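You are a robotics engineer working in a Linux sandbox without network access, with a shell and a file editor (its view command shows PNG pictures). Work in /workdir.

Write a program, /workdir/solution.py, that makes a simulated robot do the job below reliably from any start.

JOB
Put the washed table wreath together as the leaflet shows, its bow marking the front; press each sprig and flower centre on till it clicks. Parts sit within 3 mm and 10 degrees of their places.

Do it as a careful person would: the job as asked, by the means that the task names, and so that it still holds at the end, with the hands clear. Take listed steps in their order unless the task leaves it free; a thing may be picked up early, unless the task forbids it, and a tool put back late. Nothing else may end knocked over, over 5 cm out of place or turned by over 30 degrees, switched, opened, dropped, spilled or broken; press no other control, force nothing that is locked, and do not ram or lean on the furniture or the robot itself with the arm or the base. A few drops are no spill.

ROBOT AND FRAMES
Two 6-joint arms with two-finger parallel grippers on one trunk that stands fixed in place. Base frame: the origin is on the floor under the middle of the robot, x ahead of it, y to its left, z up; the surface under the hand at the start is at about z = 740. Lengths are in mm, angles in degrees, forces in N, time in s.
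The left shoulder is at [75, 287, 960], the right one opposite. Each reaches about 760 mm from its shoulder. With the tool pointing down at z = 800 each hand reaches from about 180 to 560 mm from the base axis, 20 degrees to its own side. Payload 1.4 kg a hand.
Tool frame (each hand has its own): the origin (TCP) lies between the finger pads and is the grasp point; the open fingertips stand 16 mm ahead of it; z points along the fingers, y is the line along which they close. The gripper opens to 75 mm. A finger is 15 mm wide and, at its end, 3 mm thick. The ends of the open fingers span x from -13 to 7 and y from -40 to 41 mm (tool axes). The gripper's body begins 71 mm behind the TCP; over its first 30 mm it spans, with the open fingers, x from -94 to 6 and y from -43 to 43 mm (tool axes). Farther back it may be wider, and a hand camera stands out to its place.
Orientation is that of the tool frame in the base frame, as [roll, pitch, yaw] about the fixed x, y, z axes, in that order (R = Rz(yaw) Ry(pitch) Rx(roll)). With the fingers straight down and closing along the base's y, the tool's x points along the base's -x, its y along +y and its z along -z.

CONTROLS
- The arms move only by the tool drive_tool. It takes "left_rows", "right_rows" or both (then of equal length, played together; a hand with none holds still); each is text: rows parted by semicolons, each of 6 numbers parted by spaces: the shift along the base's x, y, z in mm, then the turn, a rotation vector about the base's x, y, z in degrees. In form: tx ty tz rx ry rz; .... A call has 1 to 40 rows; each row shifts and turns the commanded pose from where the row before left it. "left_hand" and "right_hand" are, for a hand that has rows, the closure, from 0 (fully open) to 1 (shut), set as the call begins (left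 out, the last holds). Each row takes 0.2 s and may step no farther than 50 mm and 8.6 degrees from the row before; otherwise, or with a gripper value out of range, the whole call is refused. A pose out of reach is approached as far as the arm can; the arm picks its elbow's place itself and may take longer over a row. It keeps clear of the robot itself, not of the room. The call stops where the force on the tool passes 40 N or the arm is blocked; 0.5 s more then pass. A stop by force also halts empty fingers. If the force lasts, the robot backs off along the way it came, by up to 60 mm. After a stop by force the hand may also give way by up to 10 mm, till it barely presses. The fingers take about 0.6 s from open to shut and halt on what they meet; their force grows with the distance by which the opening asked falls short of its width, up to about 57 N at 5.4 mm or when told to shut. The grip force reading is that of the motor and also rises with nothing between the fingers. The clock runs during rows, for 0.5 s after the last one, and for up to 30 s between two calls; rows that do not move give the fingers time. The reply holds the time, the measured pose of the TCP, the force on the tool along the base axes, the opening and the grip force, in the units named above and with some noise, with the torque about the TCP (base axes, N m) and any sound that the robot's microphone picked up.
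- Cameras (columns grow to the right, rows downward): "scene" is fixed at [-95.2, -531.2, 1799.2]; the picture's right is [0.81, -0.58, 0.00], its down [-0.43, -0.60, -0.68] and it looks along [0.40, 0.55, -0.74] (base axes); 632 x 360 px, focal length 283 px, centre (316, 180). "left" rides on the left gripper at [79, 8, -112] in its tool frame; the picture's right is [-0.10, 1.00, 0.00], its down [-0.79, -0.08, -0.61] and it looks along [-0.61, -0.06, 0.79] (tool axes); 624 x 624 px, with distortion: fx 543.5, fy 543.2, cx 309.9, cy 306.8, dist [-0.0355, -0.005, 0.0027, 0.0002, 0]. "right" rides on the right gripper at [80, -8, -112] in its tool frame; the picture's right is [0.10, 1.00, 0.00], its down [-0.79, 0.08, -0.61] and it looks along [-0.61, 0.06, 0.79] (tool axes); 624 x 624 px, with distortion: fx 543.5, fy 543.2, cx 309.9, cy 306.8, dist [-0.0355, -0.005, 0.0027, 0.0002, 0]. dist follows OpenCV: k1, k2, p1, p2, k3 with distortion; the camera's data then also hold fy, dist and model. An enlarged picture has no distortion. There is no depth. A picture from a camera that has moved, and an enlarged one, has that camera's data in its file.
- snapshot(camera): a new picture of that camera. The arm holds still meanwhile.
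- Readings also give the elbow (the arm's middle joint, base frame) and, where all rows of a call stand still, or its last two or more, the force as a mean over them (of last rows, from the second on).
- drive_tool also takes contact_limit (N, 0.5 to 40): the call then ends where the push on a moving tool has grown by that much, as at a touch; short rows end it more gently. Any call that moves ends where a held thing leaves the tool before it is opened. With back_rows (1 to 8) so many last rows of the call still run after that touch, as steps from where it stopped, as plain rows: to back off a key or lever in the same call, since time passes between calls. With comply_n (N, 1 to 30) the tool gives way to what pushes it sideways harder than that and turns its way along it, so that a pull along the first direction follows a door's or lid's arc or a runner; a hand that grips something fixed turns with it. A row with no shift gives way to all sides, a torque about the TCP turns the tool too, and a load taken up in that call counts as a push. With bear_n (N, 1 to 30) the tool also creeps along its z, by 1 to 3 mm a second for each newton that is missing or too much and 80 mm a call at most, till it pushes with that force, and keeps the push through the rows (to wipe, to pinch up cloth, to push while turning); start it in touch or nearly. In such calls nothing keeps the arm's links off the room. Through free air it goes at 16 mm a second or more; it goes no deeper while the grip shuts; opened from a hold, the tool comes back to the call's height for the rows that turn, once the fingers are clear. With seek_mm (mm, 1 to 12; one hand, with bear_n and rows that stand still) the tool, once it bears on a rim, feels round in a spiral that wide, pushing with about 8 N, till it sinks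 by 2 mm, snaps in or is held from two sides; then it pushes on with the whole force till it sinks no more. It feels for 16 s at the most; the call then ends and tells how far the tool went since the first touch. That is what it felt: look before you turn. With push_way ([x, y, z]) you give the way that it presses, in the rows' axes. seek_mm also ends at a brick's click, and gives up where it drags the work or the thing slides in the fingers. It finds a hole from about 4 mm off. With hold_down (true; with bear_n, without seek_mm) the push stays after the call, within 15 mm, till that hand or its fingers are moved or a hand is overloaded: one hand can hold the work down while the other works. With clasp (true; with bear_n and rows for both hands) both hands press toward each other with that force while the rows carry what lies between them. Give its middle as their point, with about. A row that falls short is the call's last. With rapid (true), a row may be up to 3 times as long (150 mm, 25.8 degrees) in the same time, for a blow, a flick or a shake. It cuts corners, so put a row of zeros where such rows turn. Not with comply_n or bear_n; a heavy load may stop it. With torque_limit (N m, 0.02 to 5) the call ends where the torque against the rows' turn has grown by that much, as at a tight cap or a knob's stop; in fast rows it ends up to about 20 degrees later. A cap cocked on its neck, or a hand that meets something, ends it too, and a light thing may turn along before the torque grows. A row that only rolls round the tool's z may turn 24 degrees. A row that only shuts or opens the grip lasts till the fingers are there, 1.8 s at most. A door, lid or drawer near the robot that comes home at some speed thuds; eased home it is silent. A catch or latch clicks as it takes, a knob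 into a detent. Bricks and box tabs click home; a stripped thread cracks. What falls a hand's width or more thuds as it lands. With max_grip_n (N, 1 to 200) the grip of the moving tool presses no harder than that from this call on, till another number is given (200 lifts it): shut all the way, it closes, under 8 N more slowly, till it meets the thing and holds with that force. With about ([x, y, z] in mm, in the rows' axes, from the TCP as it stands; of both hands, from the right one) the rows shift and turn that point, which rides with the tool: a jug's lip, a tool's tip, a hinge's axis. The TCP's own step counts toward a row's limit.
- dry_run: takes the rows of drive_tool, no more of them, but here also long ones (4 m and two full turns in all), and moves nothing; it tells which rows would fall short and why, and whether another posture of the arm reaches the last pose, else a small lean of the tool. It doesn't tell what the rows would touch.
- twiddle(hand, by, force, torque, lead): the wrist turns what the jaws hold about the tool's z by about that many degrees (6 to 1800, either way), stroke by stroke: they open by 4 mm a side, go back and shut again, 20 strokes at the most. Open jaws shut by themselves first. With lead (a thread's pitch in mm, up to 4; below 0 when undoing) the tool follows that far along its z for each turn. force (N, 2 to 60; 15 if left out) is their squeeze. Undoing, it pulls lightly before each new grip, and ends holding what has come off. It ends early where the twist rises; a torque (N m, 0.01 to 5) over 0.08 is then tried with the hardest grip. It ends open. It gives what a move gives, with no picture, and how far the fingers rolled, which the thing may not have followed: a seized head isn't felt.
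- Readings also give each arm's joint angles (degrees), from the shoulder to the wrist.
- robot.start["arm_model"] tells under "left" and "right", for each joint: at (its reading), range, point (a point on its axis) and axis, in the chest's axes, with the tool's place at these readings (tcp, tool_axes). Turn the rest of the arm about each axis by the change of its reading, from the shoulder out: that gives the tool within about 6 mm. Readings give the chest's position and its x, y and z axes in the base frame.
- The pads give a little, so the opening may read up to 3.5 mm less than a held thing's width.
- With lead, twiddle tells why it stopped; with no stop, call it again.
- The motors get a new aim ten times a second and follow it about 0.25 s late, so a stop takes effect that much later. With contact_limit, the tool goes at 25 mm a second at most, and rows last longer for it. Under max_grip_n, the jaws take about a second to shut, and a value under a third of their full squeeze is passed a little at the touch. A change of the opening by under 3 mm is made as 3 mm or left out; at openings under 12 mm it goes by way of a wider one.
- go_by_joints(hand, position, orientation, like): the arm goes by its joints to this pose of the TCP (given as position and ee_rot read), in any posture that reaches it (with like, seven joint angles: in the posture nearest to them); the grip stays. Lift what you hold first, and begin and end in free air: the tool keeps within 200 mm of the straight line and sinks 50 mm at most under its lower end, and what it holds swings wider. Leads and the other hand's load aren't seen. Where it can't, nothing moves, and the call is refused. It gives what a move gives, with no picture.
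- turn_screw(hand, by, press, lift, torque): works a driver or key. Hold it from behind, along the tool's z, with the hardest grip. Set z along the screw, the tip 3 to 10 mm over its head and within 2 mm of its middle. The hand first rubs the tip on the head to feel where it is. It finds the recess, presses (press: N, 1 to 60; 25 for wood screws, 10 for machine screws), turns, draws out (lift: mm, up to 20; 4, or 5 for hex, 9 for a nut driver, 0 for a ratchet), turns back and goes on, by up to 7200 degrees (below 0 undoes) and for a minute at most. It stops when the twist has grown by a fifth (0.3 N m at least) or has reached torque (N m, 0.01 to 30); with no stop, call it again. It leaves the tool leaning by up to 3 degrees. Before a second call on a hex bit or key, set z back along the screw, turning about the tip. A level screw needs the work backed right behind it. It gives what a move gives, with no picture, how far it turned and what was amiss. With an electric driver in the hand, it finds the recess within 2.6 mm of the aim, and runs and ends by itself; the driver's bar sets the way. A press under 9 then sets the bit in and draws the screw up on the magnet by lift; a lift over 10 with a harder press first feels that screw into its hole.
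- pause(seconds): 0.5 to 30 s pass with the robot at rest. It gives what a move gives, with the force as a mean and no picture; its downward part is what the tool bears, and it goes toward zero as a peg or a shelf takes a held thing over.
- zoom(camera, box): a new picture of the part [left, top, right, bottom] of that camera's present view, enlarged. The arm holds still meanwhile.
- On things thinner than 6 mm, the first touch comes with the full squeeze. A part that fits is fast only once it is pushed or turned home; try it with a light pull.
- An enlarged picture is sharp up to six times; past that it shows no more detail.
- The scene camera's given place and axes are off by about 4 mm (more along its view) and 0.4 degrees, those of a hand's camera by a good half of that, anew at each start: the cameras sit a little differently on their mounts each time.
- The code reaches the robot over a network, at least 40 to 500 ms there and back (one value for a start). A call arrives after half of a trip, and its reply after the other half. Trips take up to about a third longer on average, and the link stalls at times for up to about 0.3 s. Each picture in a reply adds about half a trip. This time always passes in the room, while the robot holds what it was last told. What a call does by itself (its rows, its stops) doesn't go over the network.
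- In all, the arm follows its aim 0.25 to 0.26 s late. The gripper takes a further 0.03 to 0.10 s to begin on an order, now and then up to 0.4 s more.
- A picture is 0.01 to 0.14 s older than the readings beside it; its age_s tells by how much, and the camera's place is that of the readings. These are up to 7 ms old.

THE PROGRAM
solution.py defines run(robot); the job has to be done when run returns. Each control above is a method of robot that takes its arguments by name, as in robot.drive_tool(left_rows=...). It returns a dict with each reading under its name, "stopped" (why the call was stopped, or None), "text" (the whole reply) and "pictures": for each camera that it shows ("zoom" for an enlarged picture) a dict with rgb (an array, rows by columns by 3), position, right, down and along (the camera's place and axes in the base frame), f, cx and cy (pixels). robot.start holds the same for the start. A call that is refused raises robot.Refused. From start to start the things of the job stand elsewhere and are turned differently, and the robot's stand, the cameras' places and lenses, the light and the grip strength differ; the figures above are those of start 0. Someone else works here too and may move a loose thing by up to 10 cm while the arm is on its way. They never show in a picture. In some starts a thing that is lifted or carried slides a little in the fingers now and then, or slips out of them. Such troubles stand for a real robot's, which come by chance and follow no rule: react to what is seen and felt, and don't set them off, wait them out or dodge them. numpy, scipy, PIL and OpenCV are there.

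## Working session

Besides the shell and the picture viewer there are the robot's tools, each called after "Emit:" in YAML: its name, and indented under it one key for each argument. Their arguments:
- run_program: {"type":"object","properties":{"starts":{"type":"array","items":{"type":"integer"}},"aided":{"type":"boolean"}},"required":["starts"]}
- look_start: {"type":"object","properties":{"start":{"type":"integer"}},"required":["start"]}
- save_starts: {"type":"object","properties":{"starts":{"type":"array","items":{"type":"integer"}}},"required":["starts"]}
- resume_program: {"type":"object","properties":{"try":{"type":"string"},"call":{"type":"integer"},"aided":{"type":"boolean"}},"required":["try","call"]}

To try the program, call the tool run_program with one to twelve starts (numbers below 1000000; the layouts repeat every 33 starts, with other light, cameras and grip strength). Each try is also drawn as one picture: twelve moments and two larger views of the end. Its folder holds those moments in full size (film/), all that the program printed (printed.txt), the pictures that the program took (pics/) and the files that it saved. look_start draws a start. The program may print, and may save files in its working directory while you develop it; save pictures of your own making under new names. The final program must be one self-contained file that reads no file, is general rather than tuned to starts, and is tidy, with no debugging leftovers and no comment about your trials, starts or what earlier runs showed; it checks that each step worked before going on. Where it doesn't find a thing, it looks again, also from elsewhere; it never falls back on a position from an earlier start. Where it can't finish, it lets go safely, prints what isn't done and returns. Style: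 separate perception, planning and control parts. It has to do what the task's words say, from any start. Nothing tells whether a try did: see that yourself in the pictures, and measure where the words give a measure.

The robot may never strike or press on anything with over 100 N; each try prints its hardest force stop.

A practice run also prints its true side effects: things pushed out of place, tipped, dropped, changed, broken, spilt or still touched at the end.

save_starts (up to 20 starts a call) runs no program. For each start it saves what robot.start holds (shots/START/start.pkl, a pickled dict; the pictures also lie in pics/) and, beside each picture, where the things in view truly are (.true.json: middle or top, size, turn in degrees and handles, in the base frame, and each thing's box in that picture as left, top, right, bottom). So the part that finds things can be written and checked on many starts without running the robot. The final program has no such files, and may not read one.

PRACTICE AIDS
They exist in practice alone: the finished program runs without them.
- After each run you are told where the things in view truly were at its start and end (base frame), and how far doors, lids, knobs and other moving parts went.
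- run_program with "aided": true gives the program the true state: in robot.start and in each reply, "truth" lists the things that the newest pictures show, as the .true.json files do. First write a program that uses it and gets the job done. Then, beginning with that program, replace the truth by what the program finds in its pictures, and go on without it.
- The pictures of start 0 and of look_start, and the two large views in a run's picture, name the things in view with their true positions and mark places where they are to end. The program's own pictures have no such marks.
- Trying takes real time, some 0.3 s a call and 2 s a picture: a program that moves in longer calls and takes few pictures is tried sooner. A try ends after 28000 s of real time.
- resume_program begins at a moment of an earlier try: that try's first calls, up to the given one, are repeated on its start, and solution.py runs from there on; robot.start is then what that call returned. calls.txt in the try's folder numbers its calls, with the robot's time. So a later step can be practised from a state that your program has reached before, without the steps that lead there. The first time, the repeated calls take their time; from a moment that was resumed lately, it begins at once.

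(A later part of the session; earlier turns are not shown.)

```bash
cd /workdir && wc -l src/*.py && cat mk.sh && cat src/55_holds.py
```

```text
    17 src/00_head.py
   282 src/10_geometry.py
   362 src/20_model.py
   198 src/30_ring.py
   100 src/35_colour.py
   288 src/40_parts.py
   167 src/45_aim.py
   230 src/50_routes.py
   398 src/55_holds.py
   193 src/70_control.py
   433 src/80_job.py
  2668 total
#!/bin/sh
cd /workdir
if [ "$1" = final ]; then cat src/*.py > solution.py; else cat src/*.py dev.py $1 > solution.py; fi
python3 -c "import ast;ast.parse(open('solution.py').read())"


# ======================================================================================
# PLANNING: how to hold a part, hand it over, and bring it to its seat
# ======================================================================================

SPINS = np.arange(0.0, 360.0, 15.0)
RISE = 62.0
HOVER = 50.0
PRESS_RISE = 28.0
BACK_OFF = 60.0
WIDE_OPEN = 75.0


@dataclass(frozen=True)
class Hold:
    """The part's axis, at this height, passes through a point (x, z) between the pads. At pitch 0 the
    fingers come from the part's top, at 90 from its side; leaning by 90 they close on its two ends."""
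    width: float
    height: float
    pitch: float
    point: tuple
    cost: float = 0.0
    lean: float = 0.0

    def tools(self, spins):
        """The tool in the part's frame, turned about the part's axis by these angles."""
        rotation = tool_down(spins, self.pitch, self.lean)
        return pose(self.height * Z - rotation @ [self.point[0], 0, self.point[1]], rotation)


class ActualHold:
    """The hold that an arm really has on its part."""

    def __init__(self, arm):
        self.width, self.tool, self.cost = arm.hold.width, inverse(arm.in_hand), 0.0

    def tools(self, spins):
        return pose(rotation=turn(Z, spins)) @ self.tool


def tip_holds(width, levels):
    """Holds from above; the levels give how far the fingertips are over the part's underside, and what that costs."""
    holds = []
    for (tips, cost), pitch in product(levels, (0, 10, 20, 30, 38, 45, -12)):
        aside = np.clip(pitch / 10, -3, 3)
        height = tips + (6.5 - abs(aside)) * abs(np.sin(np.radians(pitch)))
        holds.append(Hold(width, height, pitch, (aside, 16.0), cost + (pitch / 25)**2))
    return holds


HOLDS = {
    "candle": [Hold(50, 64, pitch, (0, 6), (pitch / 30)**2) for pitch in (0, 15, 30, 45, -15)],
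    "flower": tip_holds(48, ((-2, 0), (1.5, 2))),
    "centre": tip_holds(18, ((3.5, 0), (7, 4))),
    "sprig": [Hold(32, height, pitch, (0, 8), cost)
              for height, cost in ((22, 0), (36, 1), (49, 0)) for pitch in range(-165, 181, 15)],
}

# The holds that leave a part's lower end free for its seat.
FITTING_HOLDS = {family: [hold for hold in holds if abs(hold.pitch) < 50 and (family != "sprig" or hold.height > 40)]
                 for family, holds in HOLDS.items()}

# The holds, from below, in which one hand keeps a sprig while the other changes its own.
PASSING_HOLDS = [hold for hold in HOLDS["sprig"] if hold.height == 22 and abs(hold.pitch) in (90, 120, 150, 180)]

# Ways to fetch a sprig that lies awkwardly: askew, with the very fingertips, or by its two ends.
ROUGH_HOLDS = [Hold(width, 36, side * pitch, (0, ahead), 1 + (lean / 22)**2 + (ahead - 8) / 2, sense * lean)
               for width, lean in ((32, 0), (38, 15), (47, 30), (62, 45)) for sense in ((-1, 1) if lean else (1,))
               for side in (-1, 1) for pitch in (37, 43, 50, 60, 75, 90, 105, 120, 130, 137, 143) for ahead in (8, 13)]
ROUGH_HOLDS += [Hold(61, 30.5, pitch, (0, 9), 4, lean) for lean in (-90, 90) for pitch in (0, 7)]

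# How the shut fingertips stand over a part's top, to press it home.
OVER_TOP = 4.0
PRESSES = {family: [Hold(0, SHAPES[family][-1][1] + OVER_TOP, pitch, (np.sign(pitch) * 6.0, 16.0))
                    for pitch in (-10, 10, 18, 26, 35)] for family in ("sprig", "centre")}


@dataclass
class Grip:
    """An arm's way to take a part from where it rests, or to put it there."""
    arm: Arm
    hold: Hold
    spin: float
    opening: float
    cost: float

    def tool(self, frame):
        """The tool's pose on a part in this frame."""
        return frame @ self.hold.tools(self.spin)


def strain(arm, joints):
    """How awkward a posture is."""
    cramp, stretch = np.maximum(0, 20 - arm.margin(joints))**2 / 60, (np.maximum(0, 40 - joints[..., 2]) / 6)**2
    return cramp + (joints[..., 5] / 75)**2 + ((joints[..., 4] - 90) / 35)**2 + stretch


def descent_gaps(arm, descents, opening, groups):
    """For each descent (a few postures): the least gap to each group of solids, and last to the arm itself."""
    postures = descents.reshape(-1, 6)
    balls = arm.balls(postures, opening)
    gaps = [clearance(*balls, solids, 12.0) for solids in groups] + [arm.own_gap(postures)]
    return np.reshape(gaps, (len(gaps),) + descents.shape[:2]).min(2)


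def tightness(floor, fixed, loose, room, own):
    """What such gaps cost; infinite where they are too small."""
    cost = (np.maximum(0, 6 - fixed)**2 / 3 + np.maximum(0, 6 - loose)**2 / 4 + np.maximum(0, 12 - room)**2 / 10
            + np.maximum(0, 1.2 - floor) * 6)
    return np.where((floor > 0.3) & (fixed > -1) & (loose > -6) & (room > 2) & (own > 0), cost, np.inf)


def cheapest_first(grips):
    return sorted(grips, key=lambda grip: grip.cost)


def find_grips(arm, frame, holds, world, rise, without=None, slacks=(15, 9)):
    """For each hold, the best way to have the fingers on a part in this frame, coming straight down."""
    tools = frame @ np.concatenate([hold.tools(SPINS) for hold in holds])
    index = np.flatnonzero(tools[:, 2, 2] < -0.35)
    descents = arm.solve(shifted(tools[index, None], np.array([0, 10, 25, rise])[:, None] * Z))
    reachable = arm.margin(descents).min(1, initial=99) > 3
    index, descents = index[reachable], descents[reachable]
    widths = np.array([holds[i // len(SPINS)].width for i in index])
    best, groups = {}, world.groups(without)
    for width in set(widths):
        chosen = descents[widths == width]
        shut = descent_gaps(arm, chosen, width, groups)
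        shut[3] = np.minimum(shut[3], clearance(*arm.balls(chosen[:, -1], WIDE_OPEN), groups[3], 12.0) + 3)
        for opening in {min(width + slack, WIDE_OPEN) for slack in slacks}:
            gaps = np.minimum(shut, descent_gaps(arm, chosen, opening, groups))
            costs = strain(arm, chosen).max(1) + tightness(*gaps) + max(0, 14 - opening + width) / 2
            for i, cost in zip(index[widths == width], costs):
                hold = holds[i // len(SPINS)]
                if cost + hold.cost < (best[hold].cost if hold in best else np.inf):
                    best[hold] = Grip(arm, hold, SPINS[i % len(SPINS)], opening, cost + hold.cost)
    return cheapest_first(best.values())


def seat_grips(arm, seat, world, holds):
    """Ways to put a part on its seat, the best first: upright, and well within the joints' ranges."""
    frame, rise = seat.frame(world.ring), seat.depth + HOVER
    grips = find_grips(arm, frame, holds, world, rise, slacks=(9,))
    for grip in grips:
        tool = grip.tool(frame)
        margin = arm.margin(arm.solve(np.array([tool, shifted(tool, rise * Z)]))).min()
        grip.cost += (angle_between(tool[:3, 2], -Z) / 36)**4 + 4 * max(0, 9 - margin)
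    return cheapest_first(grips)


def plan_presses(seat, arms, world):
    """Ways to press on the part on this seat, the best first: near at hand, and with little twist on the joints."""
    frame, holds = seat.frame(world.ring), PRESSES[FAMILY[seat.kind]]
    grips = [grip for arm in arms for grip in find_grips(arm, frame, holds, world, PRESS_RISE, slacks=(0,))]
    for grip in grips:
        joints = grip.arm.solve(grip.tool(frame))
        twist = np.abs(grip.arm.yielding(joints, frame[:3, 3])).max()
        grip.cost += (twist / 0.2)**2 + travel(grip.arm.joints, joints) / 12
    return cheapest_first(grips)


@lru_cache(maxsize=None)
def meeting_gaps(hand, hold, other_hold):
    """For each spin of a second gripper on a part that this hand holds, how far the two stay apart
    while the second comes in open, and while the first lets go and leaves."""
    def balls(side, tools, width, back=0):
        centres, radii = gripper_balls(side, round(min(width, WIDE_OPEN)))
        return apply(tools, centres - back * Z), radii
    first, second, other = hold.tools(0.0), other_hold.tools(SPINS), other_hand(hand)
    gaps = ball_gap(*balls(hand, first, hold.width), *balls(other, second, other_hold.width))
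    near = gaps > 3
    for back in (0, 15, 35) if near.any() else ():
        coming = ball_gap(*balls(hand, first, hold.width), *balls(other, second[near], other_hold.width + 18, back))
        going = ball_gap(*balls(hand, first, hold.width + 12, back), *balls(other, second[near], other_hold.width))
        gaps[near] = np.min([gaps[near], coming, going], 0)
    return gaps


def meeting_cost(hand, hold, other_hold):
    if abs(hold.height - other_hold.height) < 18:
        return np.inf
    gap = meeting_gaps(hand, hold, other_hold).max()
    return 6 + max(0, 12 - gap)**2 / 8 if gap > 3.5 else np.inf


@dataclass
class Meeting:
    """Where one hand passes a part to the other."""
    giver: Arm
    taker: Arm
    hold: Hold
    spin: float
    joints: np.ndarray


def roomy_meeting(giver, give, giver_width, taker, take, solids):
    """Whether two arms, each in its posture at the part and in one backed off, keep clear of all they should."""
    if min(giver.margin(give).min(), taker.margin(take).min()) < 5:
        return False
    return (ball_gap(*giver.link_balls(give[0]), *taker.balls(take[0], 50)) > 15
            and ball_gap(*taker.link_balls(take[0]), *giver.balls(give[0], 50)) > 15
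            and gaps_at(taker, take[1:], giver.solids(give[0], giver_width), WIDE_OPEN)[0] > 5
            and gaps_at(giver, give, solids, 50).min() > 22 and gaps_at(taker, take, solids, 50).min() > 22)


def plan_meeting(giver, giver_hold, taker, hold, world):
    """A place in the air where both arms reach the part with ease and stay clear of each other."""
    gaps = meeting_gaps(giver.hand, giver_hold, hold)
    spins = np.flatnonzero(gaps > 3.5)
    spots = np.stack(grid((320, 380, 440), (-90, -20, 50, 120), (915, 965, 1020)), 1)
    turns = tool_down(*grid(np.arange(0, 360, 20), np.arange(-15, 106, 15), np.arange(-60, 61, 20)))
    tools = pose(spots[:, None], turns[None]).reshape(-1, 4, 4)
    gives = giver.solve(tools)
    easy = giver.margin(gives) > 8
    tools, gives = tools[easy], gives[easy]
    others = (tools @ inverse(giver_hold.tools(0.0)))[:, None] @ hold.tools(SPINS[spins])
    takes = taker.solve(others)
    costs = ((strain(giver, gives) + (tools[:, 2, 3] - 915) / 70)[:, None] + strain(taker, takes)
             + np.maximum(0, 12 - gaps[spins])**2 / 8)
    ranked = np.argsort(np.where(taker.margin(takes) > 8, costs, np.inf), axis=None)[:300]
    solids, back = world.solids(), pose(-BACK_OFF * Z)
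    for i, k in zip(*np.unravel_index(ranked, costs.shape)):
        give = np.array([gives[i], giver.solve(tools[i] @ back)])
        take = np.array([takes[i, k], taker.solve(others[i, k] @ back)])
        if roomy_meeting(giver, give, giver_hold.width, taker, take, solids):
            return Meeting(giver, taker, hold, SPINS[spins[k]], gives[i])
    return None


@dataclass
class Errand:
    """A part's way: one hand picks it, it may change hands, and it ends on a seat or on a spare spot."""
    part: Part
    pick: Grip
    meetings: list
    put: Grip
    seat: Seat = None
    spot: np.ndarray = None


def chains(pick, put):
    """Ways from a pick to a put, as (cost, the holds taken in changing hands)."""
    ends, hand = pick.cost + put.cost, pick.arm.hand
    if pick.arm is put.arm and pick.hold == put.hold:
        return [(ends, [])]
    if pick.hold not in HOLDS["sprig"]:
        return []
    if pick.arm is not put.arm:
        return [(ends + meeting_cost(hand, pick.hold, put.hold), [put.hold])]
    return [(ends + meeting_cost(hand, pick.hold, hold) + meeting_cost(other_hand(hand), hold, put.hold) + 4,
             [hold, put.hold]) for hold in PASSING_HOLDS]


def best_of_each_height(grips, count):
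    return [grip for height in {grip.hold.height for grip in grips}
            for grip in [each for each in grips if each.hold.height == height][:count]]


def plan_picks(part, holds, arms, world, shunned):
    """The best grips on a part; those that have been tried in vain (part, hand, hold) cost more."""
    picks = []
    for arm in arms:
        grips = find_grips(arm, part.frame, holds, world, RISE, part)
        for grip in grips:
            grip.cost += 4 * shunned.count((part, arm.hand, grip.hold)) + sum(entry[0] is part for entry in shunned)
        picks += best_of_each_height(cheapest_first(grips), 6)
    return picks


def plan_puts(seat, arms, world):
    """The best grips for putting a part on this seat."""
    family = FAMILY[seat.kind]
    found = [seat_grips(arm, seat, world, FITTING_HOLDS[family]) for arm in arms]
    return [grip for grips in found for grip in best_of_each_height(grips, 3 if family == "sprig" else 5)]


def plan_fitting(parts, puts, arms, world, shunned):
    """The easiest way, with its cost, to bring one of the parts straight to a seat (of these, with their puts).
    It comes in a list, which is empty if there is none."""
    options = [(cost, part, pick, holds, put, seat)
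               for part in parts for pick in plan_picks(part, HOLDS[part.family], arms, world, shunned)
               for seat in puts if seat.kind == part.kind for put in puts[seat]
               for cost, holds in chains(pick, put) if cost < np.inf]
    for cost, part, pick, holds, put, seat in sorted(options, key=lambda option: option[0])[:25]:
        takers = [arms[(arms.index(pick.arm) + k + 1) % 2] for k in range(len(holds))]
        meetings = [plan_meeting(*step, world) for step in zip([pick.arm] + takers, [pick.hold] + holds, takers, holds)]
        if all(meetings):
            return [(cost, Errand(part, pick, meetings, put, seat))]
    return []


def plan_errand(parts, seats, arms, world, shunned):
    """The easiest way to bring one of the parts to one of the seats, or at least nearer to that."""
    puts = {seat: plan_puts(seat, arms, world) for seat in seats}
    errands = plan_fitting(parts, puts, arms, world, shunned)
    if not errands or errands[0][0] > 26:
        errands += plan_staging(parts, sum(puts.values(), []), arms, world, shunned)
    if not errands:
        in_the_way = [other for other in world.loose
                      if other not in parts and min(norm(other.middle - part.middle) for part in parts) < 190]
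        errands = plan_staging(in_the_way, None, arms, world, shunned)
    if not errands:
        raise NoWay(f"no way found to bring a {NAMES[parts[0].kind]} to its place")
    return min(errands, key=lambda pair: pair[0])[1]


def spare_spots(world, arms, count):
    """Free places in the trays and on the bare table between them and the ring, the nearest to these arms first."""
    edges = [apply(tray, rectangle(TRAY_HALF)) for tray in world.trays]
    edges.append(apply(world.ring, hoops((0, PLATE_RADIUS), count=16)))
    hull = cv2.convexHull(np.vstack(edges)[:, :2].astype(np.float32))
    spots = world.bare[np.array([cv2.pointPolygonTest(hull, spot[:2], True) > 12 for spot in world.bare], bool)]
    spots = spots[cKDTree(world.bare).query_ball_point(spots, 32.0, return_length=True) >= 28]
    inner = np.stack(grid(np.arange(-108, 109, 12), np.arange(-63, 64, 9), [TRAY_Z]), 1)
    spots = np.vstack([spots] + [apply(tray, inner) for tray in world.trays])
    spots = spots[clearance(spots[:, None] + 5 * Z, 0.0, world.fixtures() + world.part_solids(), 40.0) > 34]
    chosen = []
    for spot in spots[np.argsort(np.max([norm((spots - arm.kinematics.base)[:, :2]) for arm in arms], 0))]:
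        if len(chosen) < count and all(norm(spot - other) > 45 for other in chosen):
            chosen.append(spot)
    return chosen


def plan_shifting(part, picks, frame, arms, world):
    """The easiest of the picks, and the grip to go with it, for setting the part down in this frame; the cost first."""
    ways = []
    for arm in arms:
        own = {pick.hold: pick for pick in picks if pick.arm is arm}
        downs = find_grips(arm, frame, list(own), world, RISE, part, (12,)) if own else []
        ways += [(own[down.hold].cost + down.cost + 10, own[down.hold], down) for down in downs]
    return min(ways, key=lambda way: way[0], default=(np.inf, None, None))


def onward_cost(part, frame, puts, arms, world):
    """What it would cost to take the part from this frame to the easiest of the puts."""
    found = [find_grips(arm, frame, HOLDS[part.family], world, RISE, part, (15,)) for arm in arms]
    picks = [grip for grips in found for grip in best_of_each_height(grips, 3)]
    return min((cost for pick, put in product(picks, puts) for cost, _ in chains(pick, put)), default=np.inf)


def plan_staging(parts, puts, arms, world, shunned):
    """Ways, with their costs, to set one of the parts down where it is easier to take on to one of the puts.
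    Without puts the farthest part is only to be got out of the way."""
    picks = {part: plan_picks(part, HOLDS[part.family] + ROUGH_HOLDS * (not part.upright), arms, world, shunned)
             for part in parts}

    def rank(part):
        return min(grip.cost for grip in picks[part]) if puts else -part.middle[0]
    found, bound = [], np.inf
    for part in sorted(filter(picks.get, parts), key=rank)[:2 if puts else 1]:
        tilt, height = RESTS[part.family][-1]
        for spot, yaw in product(spare_spots(world, arms, 7), range(0, 360, 45) if tilt else [0]):
            frame = resting_frames(part.family, np.r_[spot + height * Z, yaw, tilt])
            cost, pick, down = plan_shifting(part, picks[part], frame, arms, world)
            if cost < bound and puts:
                cost += onward_cost(part, frame, puts, arms, world)
            if cost < bound:
                found, bound = [(cost, Errand(part, pick, [], down, spot=frame))], cost
                if cost < pick.cost + (24 if tilt else 15):
                    return found
    return found


def plan_setting_down(arm, world):
    """A spare spot for what the arm holds, as the part's frame there and the arm's grip.
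    If the fingers reach below the part, it is let go a little above the spot."""
    family, options = arm.held.family, []
    for spot in spare_spots(world, [arm], 12):
        for tilt, height in RESTS[family][-1:] if family == "flower" else RESTS[family]:
            for yaw, lift in zip(*grid(range(0, 360, 45) if tilt else [0], (0, 5, 12))):
                frame = resting_frames(family, np.r_[spot + (height + lift) * Z, yaw, tilt])
                options += [(grip.cost + lift + 12 * (family == "sprig" and not tilt), frame, grip)
                            for grip in find_grips(arm, frame, [ActualHold(arm)], world, RISE, slacks=(12,))]
        if options and min(option[0] for option in options) < 8:
            break
    if not options:
        raise NoWay(f"no spare spot found for a {NAMES[arm.held.kind]}")
    return min(options, key=lambda option: option[0])[1:]


class Search:
    """Where the seat may be, around the place aimed at, given the spots at which the part didn't go on."""

    def __init__(self, spread, capture):
        self.spots = np.stack(grid(*[np.arange(-7, 7.1, 0.5)] * 2, [0]), 1)
        self.chance = (1 + (norm(self.spots) / spread)**2 / 4)**-3
        self.capture = capture

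    def caught(self, spots):
        """For a part lowered at each of these spots, and each place of the seat: how likely it goes on."""
        return 0.92 / (1 + np.exp(np.minimum((norm(self.spots - spots[..., None, :]) - self.capture) / 0.25, 50)))

    def best(self):
        return self.spots[(self.caught(self.spots) @ self.chance).argmax()]

    def missed(self, spot):
        self.chance = self.chance * (1 - self.caught(spot * [1, 1, 0]))
```

```bash
cd /workdir && cat src/00_head.py src/10_geometry.py src/20_model.py
```

```text
"""Puts the table wreath together: candle, berry sprigs, leaf sprigs, flowers, flower centres."""

import re
from collections import Counter
from contextlib import suppress
from copy import copy
from dataclasses import dataclass, field
from functools import cached_property, lru_cache, partial
from itertools import product

import cv2
import numpy as np
from scipy.ndimage import map_coordinates
from scipy.optimize import least_squares
from scipy.spatial import cKDTree
from scipy.spatial.transform import Rotation

# ======================================================================================
# GEOMETRY (mm and degrees; a pose is a 4 x 4 matrix, and most helpers take stacks)
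# ======================================================================================

X, Y, Z = np.eye(3)
HANDS = ("left", "right")


def other_hand(hand):
    return HANDS[1 - HANDS.index(hand)]


def unit(v):
    v = np.asarray(v, float)
    return v / np.maximum(np.linalg.norm(v, axis=-1, keepdims=True), 1e-9)


def norm(v):
    return np.linalg.norm(v, axis=-1)


def heading(deg):
    """Level unit vectors at these angles from x."""
    a = np.radians(deg)
    return np.stack([np.cos(a), np.sin(a), np.zeros_like(a)], -1)


def bearing(v):
    """The angle from x at which a vector points, as seen from above."""
    return np.degrees(np.arctan2(v[..., 1], v[..., 0]))


def angle_between(a, b):
    return np.degrees(np.arccos(np.clip((unit(a) * unit(b)).sum(-1), -1, 1)))


def turn(axis, deg):
    """Rotation matrices about one axis."""
    x, y, z = unit(axis)
    cross = np.array([[0, -z, y], [z, 0, -x], [-y, x, 0]])
    a = np.radians(np.asarray(deg, float))[..., None, None]
    return np.eye(3) + np.sin(a) * cross + (1 - np.cos(a)) * (cross @ cross)


def from_rotvec(v):
    return Rotation.from_rotvec(v, degrees=True).as_matrix()


def to_rotvec(matrix):
    return Rotation.from_matrix(matrix).as_rotvec(degrees=True)


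def pose(position=(0, 0, 0), rotation=np.eye(3)):
    position, rotation = np.asarray(position, float), np.asarray(rotation, float)
    out = np.zeros(np.broadcast_shapes(position.shape[:-1], rotation.shape[:-2]) + (4, 4))
    out[..., :3, :3], out[..., :3, 3], out[..., 3, 3] = rotation, position, 1
    return out


def inverse(frame):
    back = np.swapaxes(frame[..., :3, :3], -1, -2)
    return pose(-(back @ frame[..., :3, 3:])[..., 0], back)


def apply(frame, points):
    """Points (n, 3) or one point, given in a frame (or in each of a stack), in the outer frame."""
    points = np.asarray(points, float)
    if points.ndim == 1:
        return frame[..., :3, :3] @ points + frame[..., :3, 3]
    return points @ np.swapaxes(frame[..., :3, :3], -1, -2) + frame[..., None, :3, 3]


def shifted(frame, step):
    return pose(frame[..., :3, 3] + step, frame[..., :3, :3])


def nudged(frame, six):
    """The frame shifted and turned by six numbers in its own axes."""
    return frame @ pose(six[:3], from_rotvec(six[3:6]))


def tool_down(yaw, pitch=0.0, lean=0.0):
    """Fingers down, the camera's side facing away from yaw; pitch tips the fingers toward yaw."""
    return turn(Z, yaw) @ turn(X, lean) @ turn(Y, -np.asarray(pitch, float)) @ np.diag([-1.0, 1.0, -1.0])


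class Kinematics:
    """Closed-form kinematics of one arm: yaw, three parallel pitches, wrist yaw and roll."""

    JOINTS = [0, 1, 3, 4, 5, 6]
    STRAIGHT = np.array([0.0, 0.0, 90.0, 0.0, 90.0, 0.0])

    def __init__(self, start, hand):
        model = start["arm_model"][hand]
        chest = pose(start["chest position"], np.array(start["chest axes"]).T)
        at = np.array(model["at"])[self.JOINTS]
        axes = unit(np.array(model["axis"])[self.JOINTS])
        points = np.array(model["point"], float)[self.JOINTS]
        tool = pose(model["tcp"], Rotation.from_matrix(np.array(model["tool_axes"]).T).as_matrix())
        self.start_tool = chest @ tool
        self.limits = np.array(model["range"])[self.JOINTS]
        moved = pose()
        for i in range(6):
            spin = turn(axes[i], self.STRAIGHT[i] - at[i])
            step = pose(points[i] - spin @ points[i], spin)
            points[i], axes[i] = apply(moved, points[i]), moved[:3, :3] @ axes[i]
            moved = moved @ step
        self.signs = np.sign([axes[0, 2], 1, 1, 1, axes[4, 2], axes[5, 0]])
        self.base = apply(chest, [points[0, 0], points[0, 1], points[1, 2]])
        self.shoulder = (points[1, 0] - points[0, 0]) * X
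        self.upper, self.fore = (points[2] - points[1]) * [0, 0, 1], (points[3] - points[2]) * [1, 0, 1]
        self.wrist = (points[4, 0] - points[3, 0]) * X
        self.tool_offset = ((moved @ tool)[:3, 3] - points[3] - self.wrist) * [1, 0, 1]
        self.tool_axes = np.array([[0.0, 0, 1], [0, 1, 0], [-1, 0, 0]])

    def chain(self, joints):
        """The tool's pose, and the shoulder, elbow, wrist pitch and wrist yaw points."""
        a = (np.asarray(joints, float) - self.STRAIGHT) * self.signs
        plane = turn(Z, a[..., 0])
        pitch = np.cumsum(a[..., 1:4], -1)
        links = [plane @ turn(Y, pitch[..., i]) for i in range(3)]
        points = [self.base + plane @ self.shoulder]
        for link, vector in zip(links, (self.upper, self.fore, self.wrist)):
            points.append(points[-1] + link @ vector)
        hand = links[2] @ turn(Z, a[..., 4]) @ turn(X, a[..., 5])
        return pose(points[-1] + hand @ self.tool_offset, hand @ self.tool_axes), np.stack(points, -2)

    def forward(self, joints):
        return self.chain(joints)[0]

    def inverse(self, tool):
        """Joint angles for the pose; NaN where it lies beyond the arm's length."""
        hand = tool[..., :3, :3] @ self.tool_axes.T
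        wrist = tool[..., :3, 3] - hand @ self.tool_offset - self.base
        yaw = bearing(wrist)
        local = turn(Z, -yaw) @ hand
        swing = np.degrees(np.arcsin(np.clip(local[..., 1, 0], -1, 1)))
        pitch = np.degrees(np.arctan2(-local[..., 2, 0], local[..., 0, 0]))
        roll = np.degrees(np.arctan2(-local[..., 1, 2], local[..., 1, 1]))
        out = norm(wrist[..., :2]) - self.shoulder[0] - self.wrist[0] * np.cos(np.radians(pitch))
        up = wrist[..., 2] + self.wrist[0] * np.sin(np.radians(pitch))
        upper, fore, span = norm(self.upper), norm(self.fore), np.hypot(out, up)
        with np.errstate(invalid="ignore"):
            bend = np.degrees(np.arccos((span**2 - upper**2 - fore**2) / (2 * upper * fore)))
            lift = np.degrees(np.arccos((span**2 + upper**2 - fore**2) / (2 * upper * span)))
        shoulder = np.degrees(np.arctan2(out, up)) - lift
        elbow = bend - np.degrees(np.arctan2(self.fore[0], self.fore[2]))
        return np.stack([yaw, shoulder, elbow, pitch - shoulder - elbow, swing, roll], -1) * self.signs + self.STRAIGHT

    def margin(self, joints):
        """Degrees to the nearest joint limit, the stretched elbow included."""
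        low = self.limits[:, 0].copy()
        low[2] = max(low[2], 28.0)
        low[4] = max(low[4], 14.0)
        high = np.minimum(self.limits[:, 1], [180, 180, 180, 180, 166, 180])
        return np.nan_to_num(np.minimum(joints - low, high - joints).min(-1), nan=-99.0)

    def jacobian(self, joints):
        """The tool's shift (mm) and turn (degrees) per degree of each joint."""
        here, there = self.forward(joints), self.forward(joints + 0.01 * np.eye(6))
        return np.hstack([there[:, :3, 3] - here[:3, 3], to_rotvec(there[:, :3, :3] @ here[:3, :3].T)]).T / 0.01


class View:
    """One picture with its lens and the pose that the camera is believed to have."""

    def __init__(self, picture):
        self.rgb = np.asarray(picture["rgb"])
        axes = np.array([picture["right"], picture["down"], picture["along"]], float).T
        self.stated = pose(picture["position"], Rotation.from_matrix(axes).as_matrix())
        self.pose = self.stated
        self.focal = np.array([picture["f"], picture.get("fy", picture["f"])], float)
        self.middle = np.array([picture["cx"], picture["cy"]], float) - 0.5
        self.distortion = np.array(picture.get("dist", np.zeros(5)), float)
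        self.size = np.array(self.rgb.shape[1::-1])
        self.arm, self.joints, self.hidden = None, None, None

    @cached_property
    def labels(self):
        return label_colours(self)

    @property
    def eye(self):
        return self.pose[:3, 3]

    def project(self, points, camera=None):
        camera = self.pose if camera is None else camera
        local = (np.asarray(points, float) - camera[:3, 3]) @ camera[:3, :3]
        depth = np.maximum(local[..., 2], 1.0)
        x, y = np.clip(local[..., 0] / depth, -1.6, 1.6), np.clip(local[..., 1] / depth, -1.6, 1.6)
        k1, k2, p1, p2, k3 = self.distortion
        r2 = x * x + y * y
        gain = 1 + r2 * (k1 + r2 * (k2 + r2 * k3))
        bent = np.stack([x * gain + 2 * p1 * x * y + p2 * (r2 + 2 * x * x),
                         y * gain + p1 * (r2 + 2 * y * y) + 2 * p2 * x * y], -1)
        return bent * self.focal + self.middle

    def scale(self, point):
        """Pixels per millimetre at the point."""
        return self.focal[0] / max((point - self.eye) @ self.pose[:3, 2], 1.0)

    def inside(self, pixels, border=0):
        return ((pixels >= border) & (pixels <= self.size - 1 - border)).all(-1)


def sample(image, pixels):
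    return map_coordinates(image, [pixels[..., 1], pixels[..., 0]], order=1, mode="nearest")


def grid(*axes):
    """All combinations of the given values, one array for each axis."""
    return [values.ravel() for values in np.meshgrid(*[np.asarray(a, float) for a in axes], indexing="ij")]


def square_round(spot, half):
    return (spot[0] - half, spot[0] + half), (spot[1] - half, spot[1] + half)


def level_cells(area, cell, height):
    """The points (rows, columns, 3) of a level lattice over an area, given as ranges of x and y."""
    xs, ys = np.arange(*area[0], cell), np.arange(*area[1], cell)
    return np.stack(np.meshgrid(xs, ys, [height], indexing="ij"), -1)[:, :, 0]


def hoops(*rings, count=8):
    """Points on circles, each given as (height, radius)."""
    return np.vstack([radius * heading((np.arange(count) + k / 2) * 360.0 / count) + height * Z
                      for k, (height, radius) in enumerate(rings)])


def between(first, second, count):
    """Poses on the straight way from one pose to another, without the first."""
    shares = np.linspace(0, 1, count + 1)[1:, None]
    swing = to_rotvec(second[:3, :3] @ first[:3, :3].T)
    return pose(first[:3, 3] + shares * (second[:3, 3] - first[:3, 3]), from_rotvec(shares * swing) @ first[:3, :3])


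class Solid:
    """A box, or a cylinder along z, given by its middle and its half sizes."""

    def __init__(self, frame, half, is_round=False):
        self.back, self.half, self.is_round = inverse(frame), np.array(half, float), is_round
        reach = np.abs(frame[:3, :3]) @ self.half
        self.low, self.high = frame[:3, 3] - reach, frame[:3, 3] + reach

    def distance(self, points):
        beyond = np.abs(apply(self.back, points))
        if self.is_round:
            beyond = np.stack([np.hypot(beyond[:, 0], beyond[:, 1]), beyond[:, 2]], -1)
        beyond = beyond - self.half[-beyond.shape[1]:]
        return norm(np.maximum(beyond, 0)) + np.minimum(beyond.max(1), 0)


def cylinder_solid(frame, x, y, low, high, radius):
    return Solid(frame @ pose([x, y, (low + high) / 2]), (radius, radius, (high - low) / 2), True)


def box_solid(frame, xs, ys, zs):
    bounds = np.array([xs, ys, zs], float)
    return Solid(frame @ pose(bounds.mean(1)), (bounds[:, 1] - bounds[:, 0]) / 2)


def clearance(centres, radii, solids, limit=25.0):
    """For each set of balls (sets, balls, 3), the least gap to the solids, up to the limit."""
    gaps = np.full(centres.shape[:2], float(limit))
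    if not gaps.size:
        return np.zeros(len(centres))
    reach = np.broadcast_to(radii, gaps.shape[1:])[:, None] + limit
    low, high = centres.min(0) - reach, centres.max(0) + reach
    for solid in solids:
        near = np.flatnonzero(((low < solid.high) & (high > solid.low)).all(1))
        if len(near):
            found = solid.distance(centres[:, near].reshape(-1, 3)).reshape(len(centres), -1)
            gaps[:, near] = np.minimum(gaps[:, near], found - (reach[near, 0] - limit))
    return gaps.min(1)


def ball_gap(centres, radii, other_centres, other_radii):
    """The least gap between two sets of balls; either may be a stack of sets."""
    squared = ((centres**2).sum(-1)[..., :, None] + (other_centres**2).sum(-1)[..., None, :]
               - 2 * centres @ np.swapaxes(other_centres, -1, -2))
    return (np.sqrt(np.maximum(squared, 0)) - radii[:, None] - other_radii).min((-1, -2))


# ======================================================================================
# MODEL: the things of the job, the arms, and what is known of the table
# ======================================================================================

TABLE_Z = 740.0
TRAY_Z, RIM_TOP = 744.0, 752.0
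TRAY_HALF = np.array([150.0, 105.0])
TRAY_PEGS = {"left": np.stack(grid((-108, -36, 36, 108), (-43, 43), [756]), 1),
             "right": np.stack(grid((31, 109), (-45, 45), [760]), 1)}

# The ring's frame lies on the floor under its middle, with x toward the bow.
PLATE_RADIUS, PLATE_TOP = 121.0, 750.0
PEG_CIRCLE = 88.0
RING_RADIUS, RING_TOP = 104.0, 767.0
PEG_TOP, PEG_RADIUS = 779.0, 2.4
STEM_RADIUS, FLANGE_Z, FLANGE_RADIUS, STEM_TOP = 3.4, 803.0, 8.0, 818.0
FLOWER_HUB, HOLDER_TOP = 809.0, 762.0
BOW = np.stack(grid((104, 108, 112), np.arange(-16, 17, 2), (758, 762, 766)), 1)

# What the leaflet shows on the twelve pegs, anticlockwise from the bow as seen from above.
LEAFLET = ("berry", "purple", "leaf", "berry", "pink", "leaf") * 2
PEGS = PEG_CIRCLE * heading(15.0 + 30.0 * np.arange(12))
STEMS = (1, 4, 7, 10)

NAMES = {"candle": "candle", "berry": "berry sprig", "leaf": "leaf sprig", "pink": "pink flower",
         "purple": "purple flower", "centre": "flower centre"}
FAMILY = {"candle": "candle", "berry": "sprig", "leaf": "sprig", "pink": "flower",
          "purple": "flower", "centre": "centre"}

# The firm body of each part, as cylinders (bottom, top, radius) on its axis.
SHAPES = {"candle": ((0, 90, 25), (90, 107, 4)), "sprig": ((0, 14, 6.5), (14, 61, 16)),
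          "flower": ((0, 8, 24),), "centre": ((0, 16, 9),)}
CROWN = hoops((15, 9), (20, 23), (37, 19), (60, 10), count=16)

# The robot's own bench, mast and shoulders, and how far out it can take things from the table.
SHOULDER, REACH = (75.0, 287.0), 715.0
HOME = {"left": pose([270, 300, 985], tool_down(-10)), "right": pose([270, -270, 985], tool_down(15))}
STAND = [box_solid(pose(), (-150, 175), (-450, 450), (800, 890)),
         box_solid(pose(), (-110, 60), (-60, 60), (890, 1700)),
         cylinder_solid(pose(), 60, 300, 890, 1005, 66),
         cylinder_solid(pose(), 60, -300, 890, 1005, 66)]


def room_solids(middle, surveyed):
    """Keep-outs: the wall at the counter's right end with what hangs there, and the leaflet till it is seen."""
    frame = pose(middle)
    found = [box_solid(frame, (-900, 600), (-900, -610), (740, 1400)),
             box_solid(frame, (-900, -130), (-900, -545), (820, 1200))]
    return found if surveyed else found + [box_solid(frame, (215, 600), (-260, 200), (740, 1040))]


def peg_cylinders(index):
    """One peg as rows of x, y, bottom, top, radius."""
    x, y, _ = PEGS[index]
    if index not in STEMS:
        return [(x, y, RING_TOP, PEG_TOP, PEG_RADIUS)]
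    return [(x, y, RING_TOP, FLANGE_Z - 0.2, STEM_RADIUS), (x, y, FLANGE_Z - 0.2, FLANGE_Z, FLANGE_RADIUS),
            (x, y, FLANGE_Z, STEM_TOP, PEG_RADIUS)]


ALL_PEGS = [cylinder for index in range(len(PEGS)) for cylinder in peg_cylinders(index)]


def cylinder_points(cylinder, count=16):
    x, y, low, high, radius = cylinder
    rim = radius * heading(np.arange(count) * 360.0 / count) + [x, y, 0]
    return np.vstack([rim + low * Z, rim + high * Z])


@dataclass(eq=False)
class Part:
    """A loose or fitted part; its frame lies in the middle of its underside, with z along its axis."""
    kind: str
    frame: np.ndarray
    views: list = field(default_factory=list)

    @property
    def family(self):
        return FAMILY[self.kind]

    @property
    def shape(self):
        return SHAPES[self.family]

    @property
    def length(self):
        return self.shape[-1][1]

    @property
    def radius(self):
        return max(radius for _, _, radius in self.shape)

    @property
    def axis(self):
        return self.frame[:3, 2]

    @property
    def middle(self):
        return apply(self.frame, self.length / 2 * Z)

    @property
    def upright(self):
        return self.axis[2] > 0.7

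    def fills(self, opening, widest=np.inf):
        """Whether fingers that have shut to this opening have the part's body between them."""
        return 2 * self.radius - 7 < opening < widest + 2.8

    def solids(self, wider=0.0):
        return [cylinder_solid(self.frame, 0, 0, low, high, radius + wider) for low, high, radius in self.shape]

    def outline(self):
        """Point sets whose hulls cover what shows of the part."""
        pieces = [cylinder_points((0, 0) + piece, 12) for piece in self.shape]
        return [apply(self.frame, points) for points in ([pieces[0], CROWN] if self.family == "sprig" else pieces)]

    def hull(self):
        """Points on the part's rims and walls, in its own frame."""
        return np.vstack([cylinder_points((0, 0, low + inset, high - inset, radius), 12)
                          for low, high, radius in self.shape for inset in np.arange(0, (high - low) / 2 - 3, 14)])


@dataclass(eq=False)
class Seat:
    """A part's place on the ring: where its underside belongs, and how far it slides on to get there."""
    kind: str
    spot: np.ndarray
    depth: float
    clicks: bool
    filled: bool = False
    clicked: bool = False

    @property
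    def done(self):
        return self.filled and self.clicked == self.clicks

    def frame(self, ring):
        return ring @ pose(self.spot)


def leaflet_steps():
    """The seats, step by step in the leaflet's order."""
    def sprigs(kind):
        return [Seat(kind, PEGS[i] + RING_TOP * Z, PEG_TOP - RING_TOP, True) for i in range(12) if LEAFLET[i] == kind]
    return [[Seat("candle", PLATE_TOP * Z, HOLDER_TOP - PLATE_TOP, False)], sprigs("berry"), sprigs("leaf"),
            [Seat(LEAFLET[i], PEGS[i] + FLANGE_Z * Z, STEM_TOP - FLANGE_Z, False) for i in STEMS],
            [Seat("centre", PEGS[i] + FLOWER_HUB * Z, STEM_TOP - FLOWER_HUB, True) for i in STEMS]]


def finger_corners(width, side):
    """Corner points (tool frame) of the thin front and of the thick root of one finger."""
    def slab(z, x_low, thickness):
        return [(x, side * (width / 2 + y), z) for x in (x_low, 6.5) for y in (0, thickness)]
    waist = slab(-18, -39, 8)
    return np.array(slab(16, -6.5, 3) + waist, float), np.array(waist + slab(-50, -86, 28) + slab(-72, -86, 28), float)


@lru_cache(maxsize=None)
def gripper_balls(hand, width):
    """The gripper with its camera as balls in the tool frame: centres and radii."""
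    finger_rows = ((14.5, -8, 1.5, 4), (11, -12, 1.7, 5), (7, -16, 2, 5), (2, -21, 2.3, 5), (-4, -27, 2.7, 6),
                   (-10, -33, 3.2, 6), (-17, -41, 4.2, 6), (-25, -50, 6, 6), (-35, -64, 9, 5), (-47, -84, 13, 5),
                   (-60, -88, 14, 5))
    balls = [(x, side * (width / 2 + radius), z, radius) for z, x_low, radius, count in finger_rows
             for x in np.linspace(x_low + radius, 7.5 - radius, count) for side in (-1, 1)]
    balls += [(x, y, -85, 15) for x in (-80, -56, -32, -9) for y in (-30, 0, 30)]
    balls += [(-44, 0, z, 37) for z in (-118, -148, -178)]
    aside = 8 if hand == "left" else -8
    balls += [(x, aside * x / 85, -123, 7) for x in range(0, 70, 11)] + [(85, aside, -122, 20)]
    return np.array(balls, float)[:, :3], np.array(balls, float)[:, 3]


class Arm:
    """What is known of one arm. Joint angles are given as the motors read them, less the play in the gears."""

    STIFFNESS = np.array([80.0, 80, 80, 10, 10, 10])
    USUAL_ERRORS = np.array([0.5, 0.6, 0.5, 2, 1.5, 3, 1.5, 1.5, 2, 0.15, 0.15, 0.15, 8, 3, 2.5, 0.2, 1.0])
    BERTH = 14.0

    def __init__(self, start, hand):
        self.hand = hand
        self.kinematics = Kinematics(start, hand)
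        self.stated_mount = inverse(self.kinematics.start_tool) @ View(start["pictures"][hand]).stated
        self.set_errors(0 * self.USUAL_ERRORS)
        self.play = np.zeros(6)
        self.white = np.full(3, 180.0)
        self.held, self.hold, self.in_hand = None, None, None
        self.take_in(start)

    def set_errors(self, values):
        """Six joint zeros, the camera's seat on the gripper, and the shoulder's shift and lean."""
        base = pose(self.kinematics.base)
        self.offsets = values[:6]
        self.mount = nudged(self.stated_mount, values[6:12])
        self.seat = nudged(base, np.r_[values[12:], 0]) @ inverse(base)

    def take_in(self, reply):
        rotation = Rotation.from_euler("xyz", reply[self.hand + "_ee_rot"], degrees=True).as_matrix()
        self.joints = self.kinematics.inverse(pose(reply[self.hand + "_position"], rotation)) - self.play
        self.width = reply[self.hand + "_width"]
        self.force = np.array(reply[self.hand + "_force"])
        if self.held:
            self.held.frame = self.tool @ self.in_hand

    def grasp(self, part, hold):
        """The fingers have shut on the part: they centre it between them, and leave it be in their plane."""
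        meant = inverse(hold.tools(0.0))
        aside = apply(inverse(self.tool), part.middle) - apply(meant, part.length / 2 * Z)
        self.held, self.hold, part.views = part, hold, []
        self.place_in_hand(shifted(meant, aside * [1, 0, 1]))

    def place_in_hand(self, in_hand):
        self.in_hand, self.held.frame = in_hand, self.tool @ in_hand

    def release(self):
        part, self.held = self.held, None
        return part

    def bend(self, joints):
        """What the joints' zeros and the links' weight add to the readings."""
        angles = np.radians(joints - Kinematics.STRAIGHT)
        pitch, none = angles[..., 1:4].sum(-1), 0 * angles[..., 0]
        return self.offsets + np.stack([none, 0.37 * np.sin(angles[..., 1]), none, 0.86 * np.cos(pitch),
                                        -0.69 * np.sin(pitch) * np.sin(angles[..., 4]), none], -1)

    def tool_at(self, joints):
        return self.seat @ self.kinematics.forward(joints + self.bend(joints))

    def solve(self, tool):
        joints = self.kinematics.inverse(inverse(self.seat) @ tool)
        return joints - self.bend(joints - self.bend(joints))

    def margin(self, joints):
        return self.kinematics.margin(joints)

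    def yielding(self, joints, point):
        """The joints are springs (N m per radian): by how many degrees each has to be commanded
        past the posture for each newton with which the point is to push straight down."""
        jacobian = self.kinematics.jacobian(joints)
        rise = np.degrees(jacobian[2]) + np.cross(jacobian[3:].T, point - self.tool_at(joints)[:3, 3])[:, 2]
        return -np.degrees(rise / 1000 / self.STIFFNESS)

    @property
    def home(self):
        return self.solve(HOME[self.hand])

    @property
    def tool(self):
        return self.tool_at(self.joints)

    def link_balls(self, joints):
        """The forearm and the wrist as balls."""
        tool, points = self.kinematics.chain(joints + self.offsets)
        tool, points = self.seat @ tool, apply(self.seat, points)
        elbow, pitch, swing = points[..., 1:2, :], points[..., 2:3, :], points[..., 3:4, :]
        outer = np.cross(tool[..., None, :3, 2], unit(np.cross(pitch - elbow, pitch - points[..., :1, :])))
        forearm = elbow + (pitch - elbow) * np.linspace(0, 1, 6)[:, None]
        centres = np.concatenate([forearm, swing, swing + 45 * unit(outer), swing - 45 * unit(outer)], -2)
        return centres, np.full(9, 46.0)

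    def balls(self, joints, width, loaded=False):
        """The arm and its gripper as balls; if loaded, with what it holds, and room for that to slide down."""
        tool, (centres, radii) = self.tool_at(joints), gripper_balls(self.hand, round(width))
        groups = [(apply(tool, centres), radii), self.link_balls(joints)]
        if loaded and self.held:
            load = apply(tool @ self.in_hand, self.held.hull())
            groups += [(load - share * self.held.length * Z, np.zeros(load.shape[-2])) for share in (0, 0.28)]
        return np.concatenate([centres for centres, _ in groups], -2), np.concatenate([radii for _, radii in groups])

    def own_gap(self, joints):
        """How far the camera and the gripper stay from the arm's own upper arm."""
        tool, points = self.kinematics.chain(joints)
        upper = points[..., :1, :] + (points[..., 1:2, :] - points[..., :1, :]) * np.linspace(0, 0.8, 6)[:, None]
        hand = apply(tool, [(85, 0, -122), (-44, 0, -100), (0, 0, 0)])
        return ball_gap(hand, np.array([24.0, 60, 30]), upper, np.full(6, 42.0))

    def solids(self, joints=None, width=None):
        """The arm as an obstacle, with what it holds, and with the berth that the robot itself gives its links."""
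        joints = self.joints if joints is None else joints
        tool, side = self.tool_at(joints), (width or self.width) / 2
        found = [box_solid(tool, (-42, 10), (-side - 12, side + 12), (-20, 19)),
                 box_solid(tool, (-96, 10), (-side - 32, side + 32), (-72, -20)),
                 box_solid(tool, (-96, 10), (-48, 48), (-200, -72)),
                 box_solid(tool, (0, 108), (-30, 30), (-145, -99))]
        centres, radii = self.link_balls(joints)
        found += [cylinder_solid(pose(centre), 0, 0, -radius, radius, radius)
                  for centre, radius in zip(centres, radii + self.BERTH)]
        return found + (Part(self.held.kind, tool @ self.in_hand).solids() if self.held else [])


class World:
    """What is known of the table: the ring, the trays, the loose parts and the fitted ones."""

    def __init__(self):
        self.ring = None
        self.middle = None
        self.room, self.clutter = [], []
        self.trays, self.tray_pegs = [], []
        self.loose = []
        self.bare = np.zeros((0, 3))
        self.steps = leaflet_steps()
        self.surveyed = False

    @property
    def seats(self):
        return [seat for step in self.steps for seat in step]

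    @property
    def fitted(self):
        return [Part(seat.kind, seat.frame(self.ring)) for seat in self.seats if seat.filled]

    def bare_pegs(self):
        """What still shows of the pegs, as cylinders in the ring's frame."""
        tops = [seat.spot + SHAPES[FAMILY[seat.kind]][0][1] * Z for seat in self.seats if seat.filled]
        found = []
        for x, y, low, high, radius in ALL_PEGS:
            low = max([low] + [top[2] for top in tops if np.hypot(top[0] - x, top[1] - y) < 1])
            found += [(x, y, low, high, radius)] if high > low else []
        return found

    def wanted(self):
        """How many parts of each kind are still to be fitted."""
        return Counter(seat.kind for seat in self.seats if not seat.filled)

    @property
    def complete(self):
        """Whether all the parts that are still wanted have been found."""
        return Counter(part.kind for part in self.loose) == self.wanted()

    def floor(self, point):
        """The height of what a part rests on at this spot."""
        inside = [(np.abs(apply(inverse(tray), point)[:2]) < TRAY_HALF).all() for tray in self.trays]
        return TRAY_Z if any(inside) else TABLE_Z

    def part_solids(self, without=None):
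        return [solid for part in self.loose if part is not without for solid in part.solids()]

    def fixtures(self):
        """The ring with what is on it, and the trays' rims and pegs."""
        found = [solid for part in self.fitted for solid in part.solids()]
        if self.ring is not None:
            found += [cylinder_solid(self.ring, 0, 0, TABLE_Z, PLATE_TOP, PLATE_RADIUS),
                      cylinder_solid(self.ring, 0, 0, TABLE_Z, RING_TOP, RING_RADIUS)]
            found += [cylinder_solid(self.ring, *cylinder) for cylinder in ALL_PEGS]
        x, y = TRAY_HALF
        found += [box_solid(tray, xs, ys, (TABLE_Z, RIM_TOP)) for tray in self.trays for xs, ys in
                  (((-x, 6 - x), (-y, y)), ((x - 6, x), (-y, y)), ((-x, x), (-y, 6 - y)), ((-x, x), (y - 6, y)))]
        return found + [cylinder_solid(pose(), x, y, TRAY_Z, top, PEG_RADIUS) for x, y, top in self.tray_pegs]

    def floors(self):
        """The table's top and the trays' bottoms. Till the table has been seen, anything may stand on it."""
        table = box_solid(pose(), (0, 2000), (-2000, 2000), (0, TABLE_Z if self.surveyed else 858))
        return [table] + [Solid(shifted(tray, TABLE_Z * Z), np.r_[TRAY_HALF, TRAY_Z - TABLE_Z]) for tray in self.trays]

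    def groups(self, without=None):
        """All solids, as the floors, the fixtures, the loose parts and the surroundings."""
        return [self.floors(), self.fixtures(), self.part_solids(without), STAND + self.room + self.clutter]

    def solids(self):
        return sum(self.groups(), [])
```

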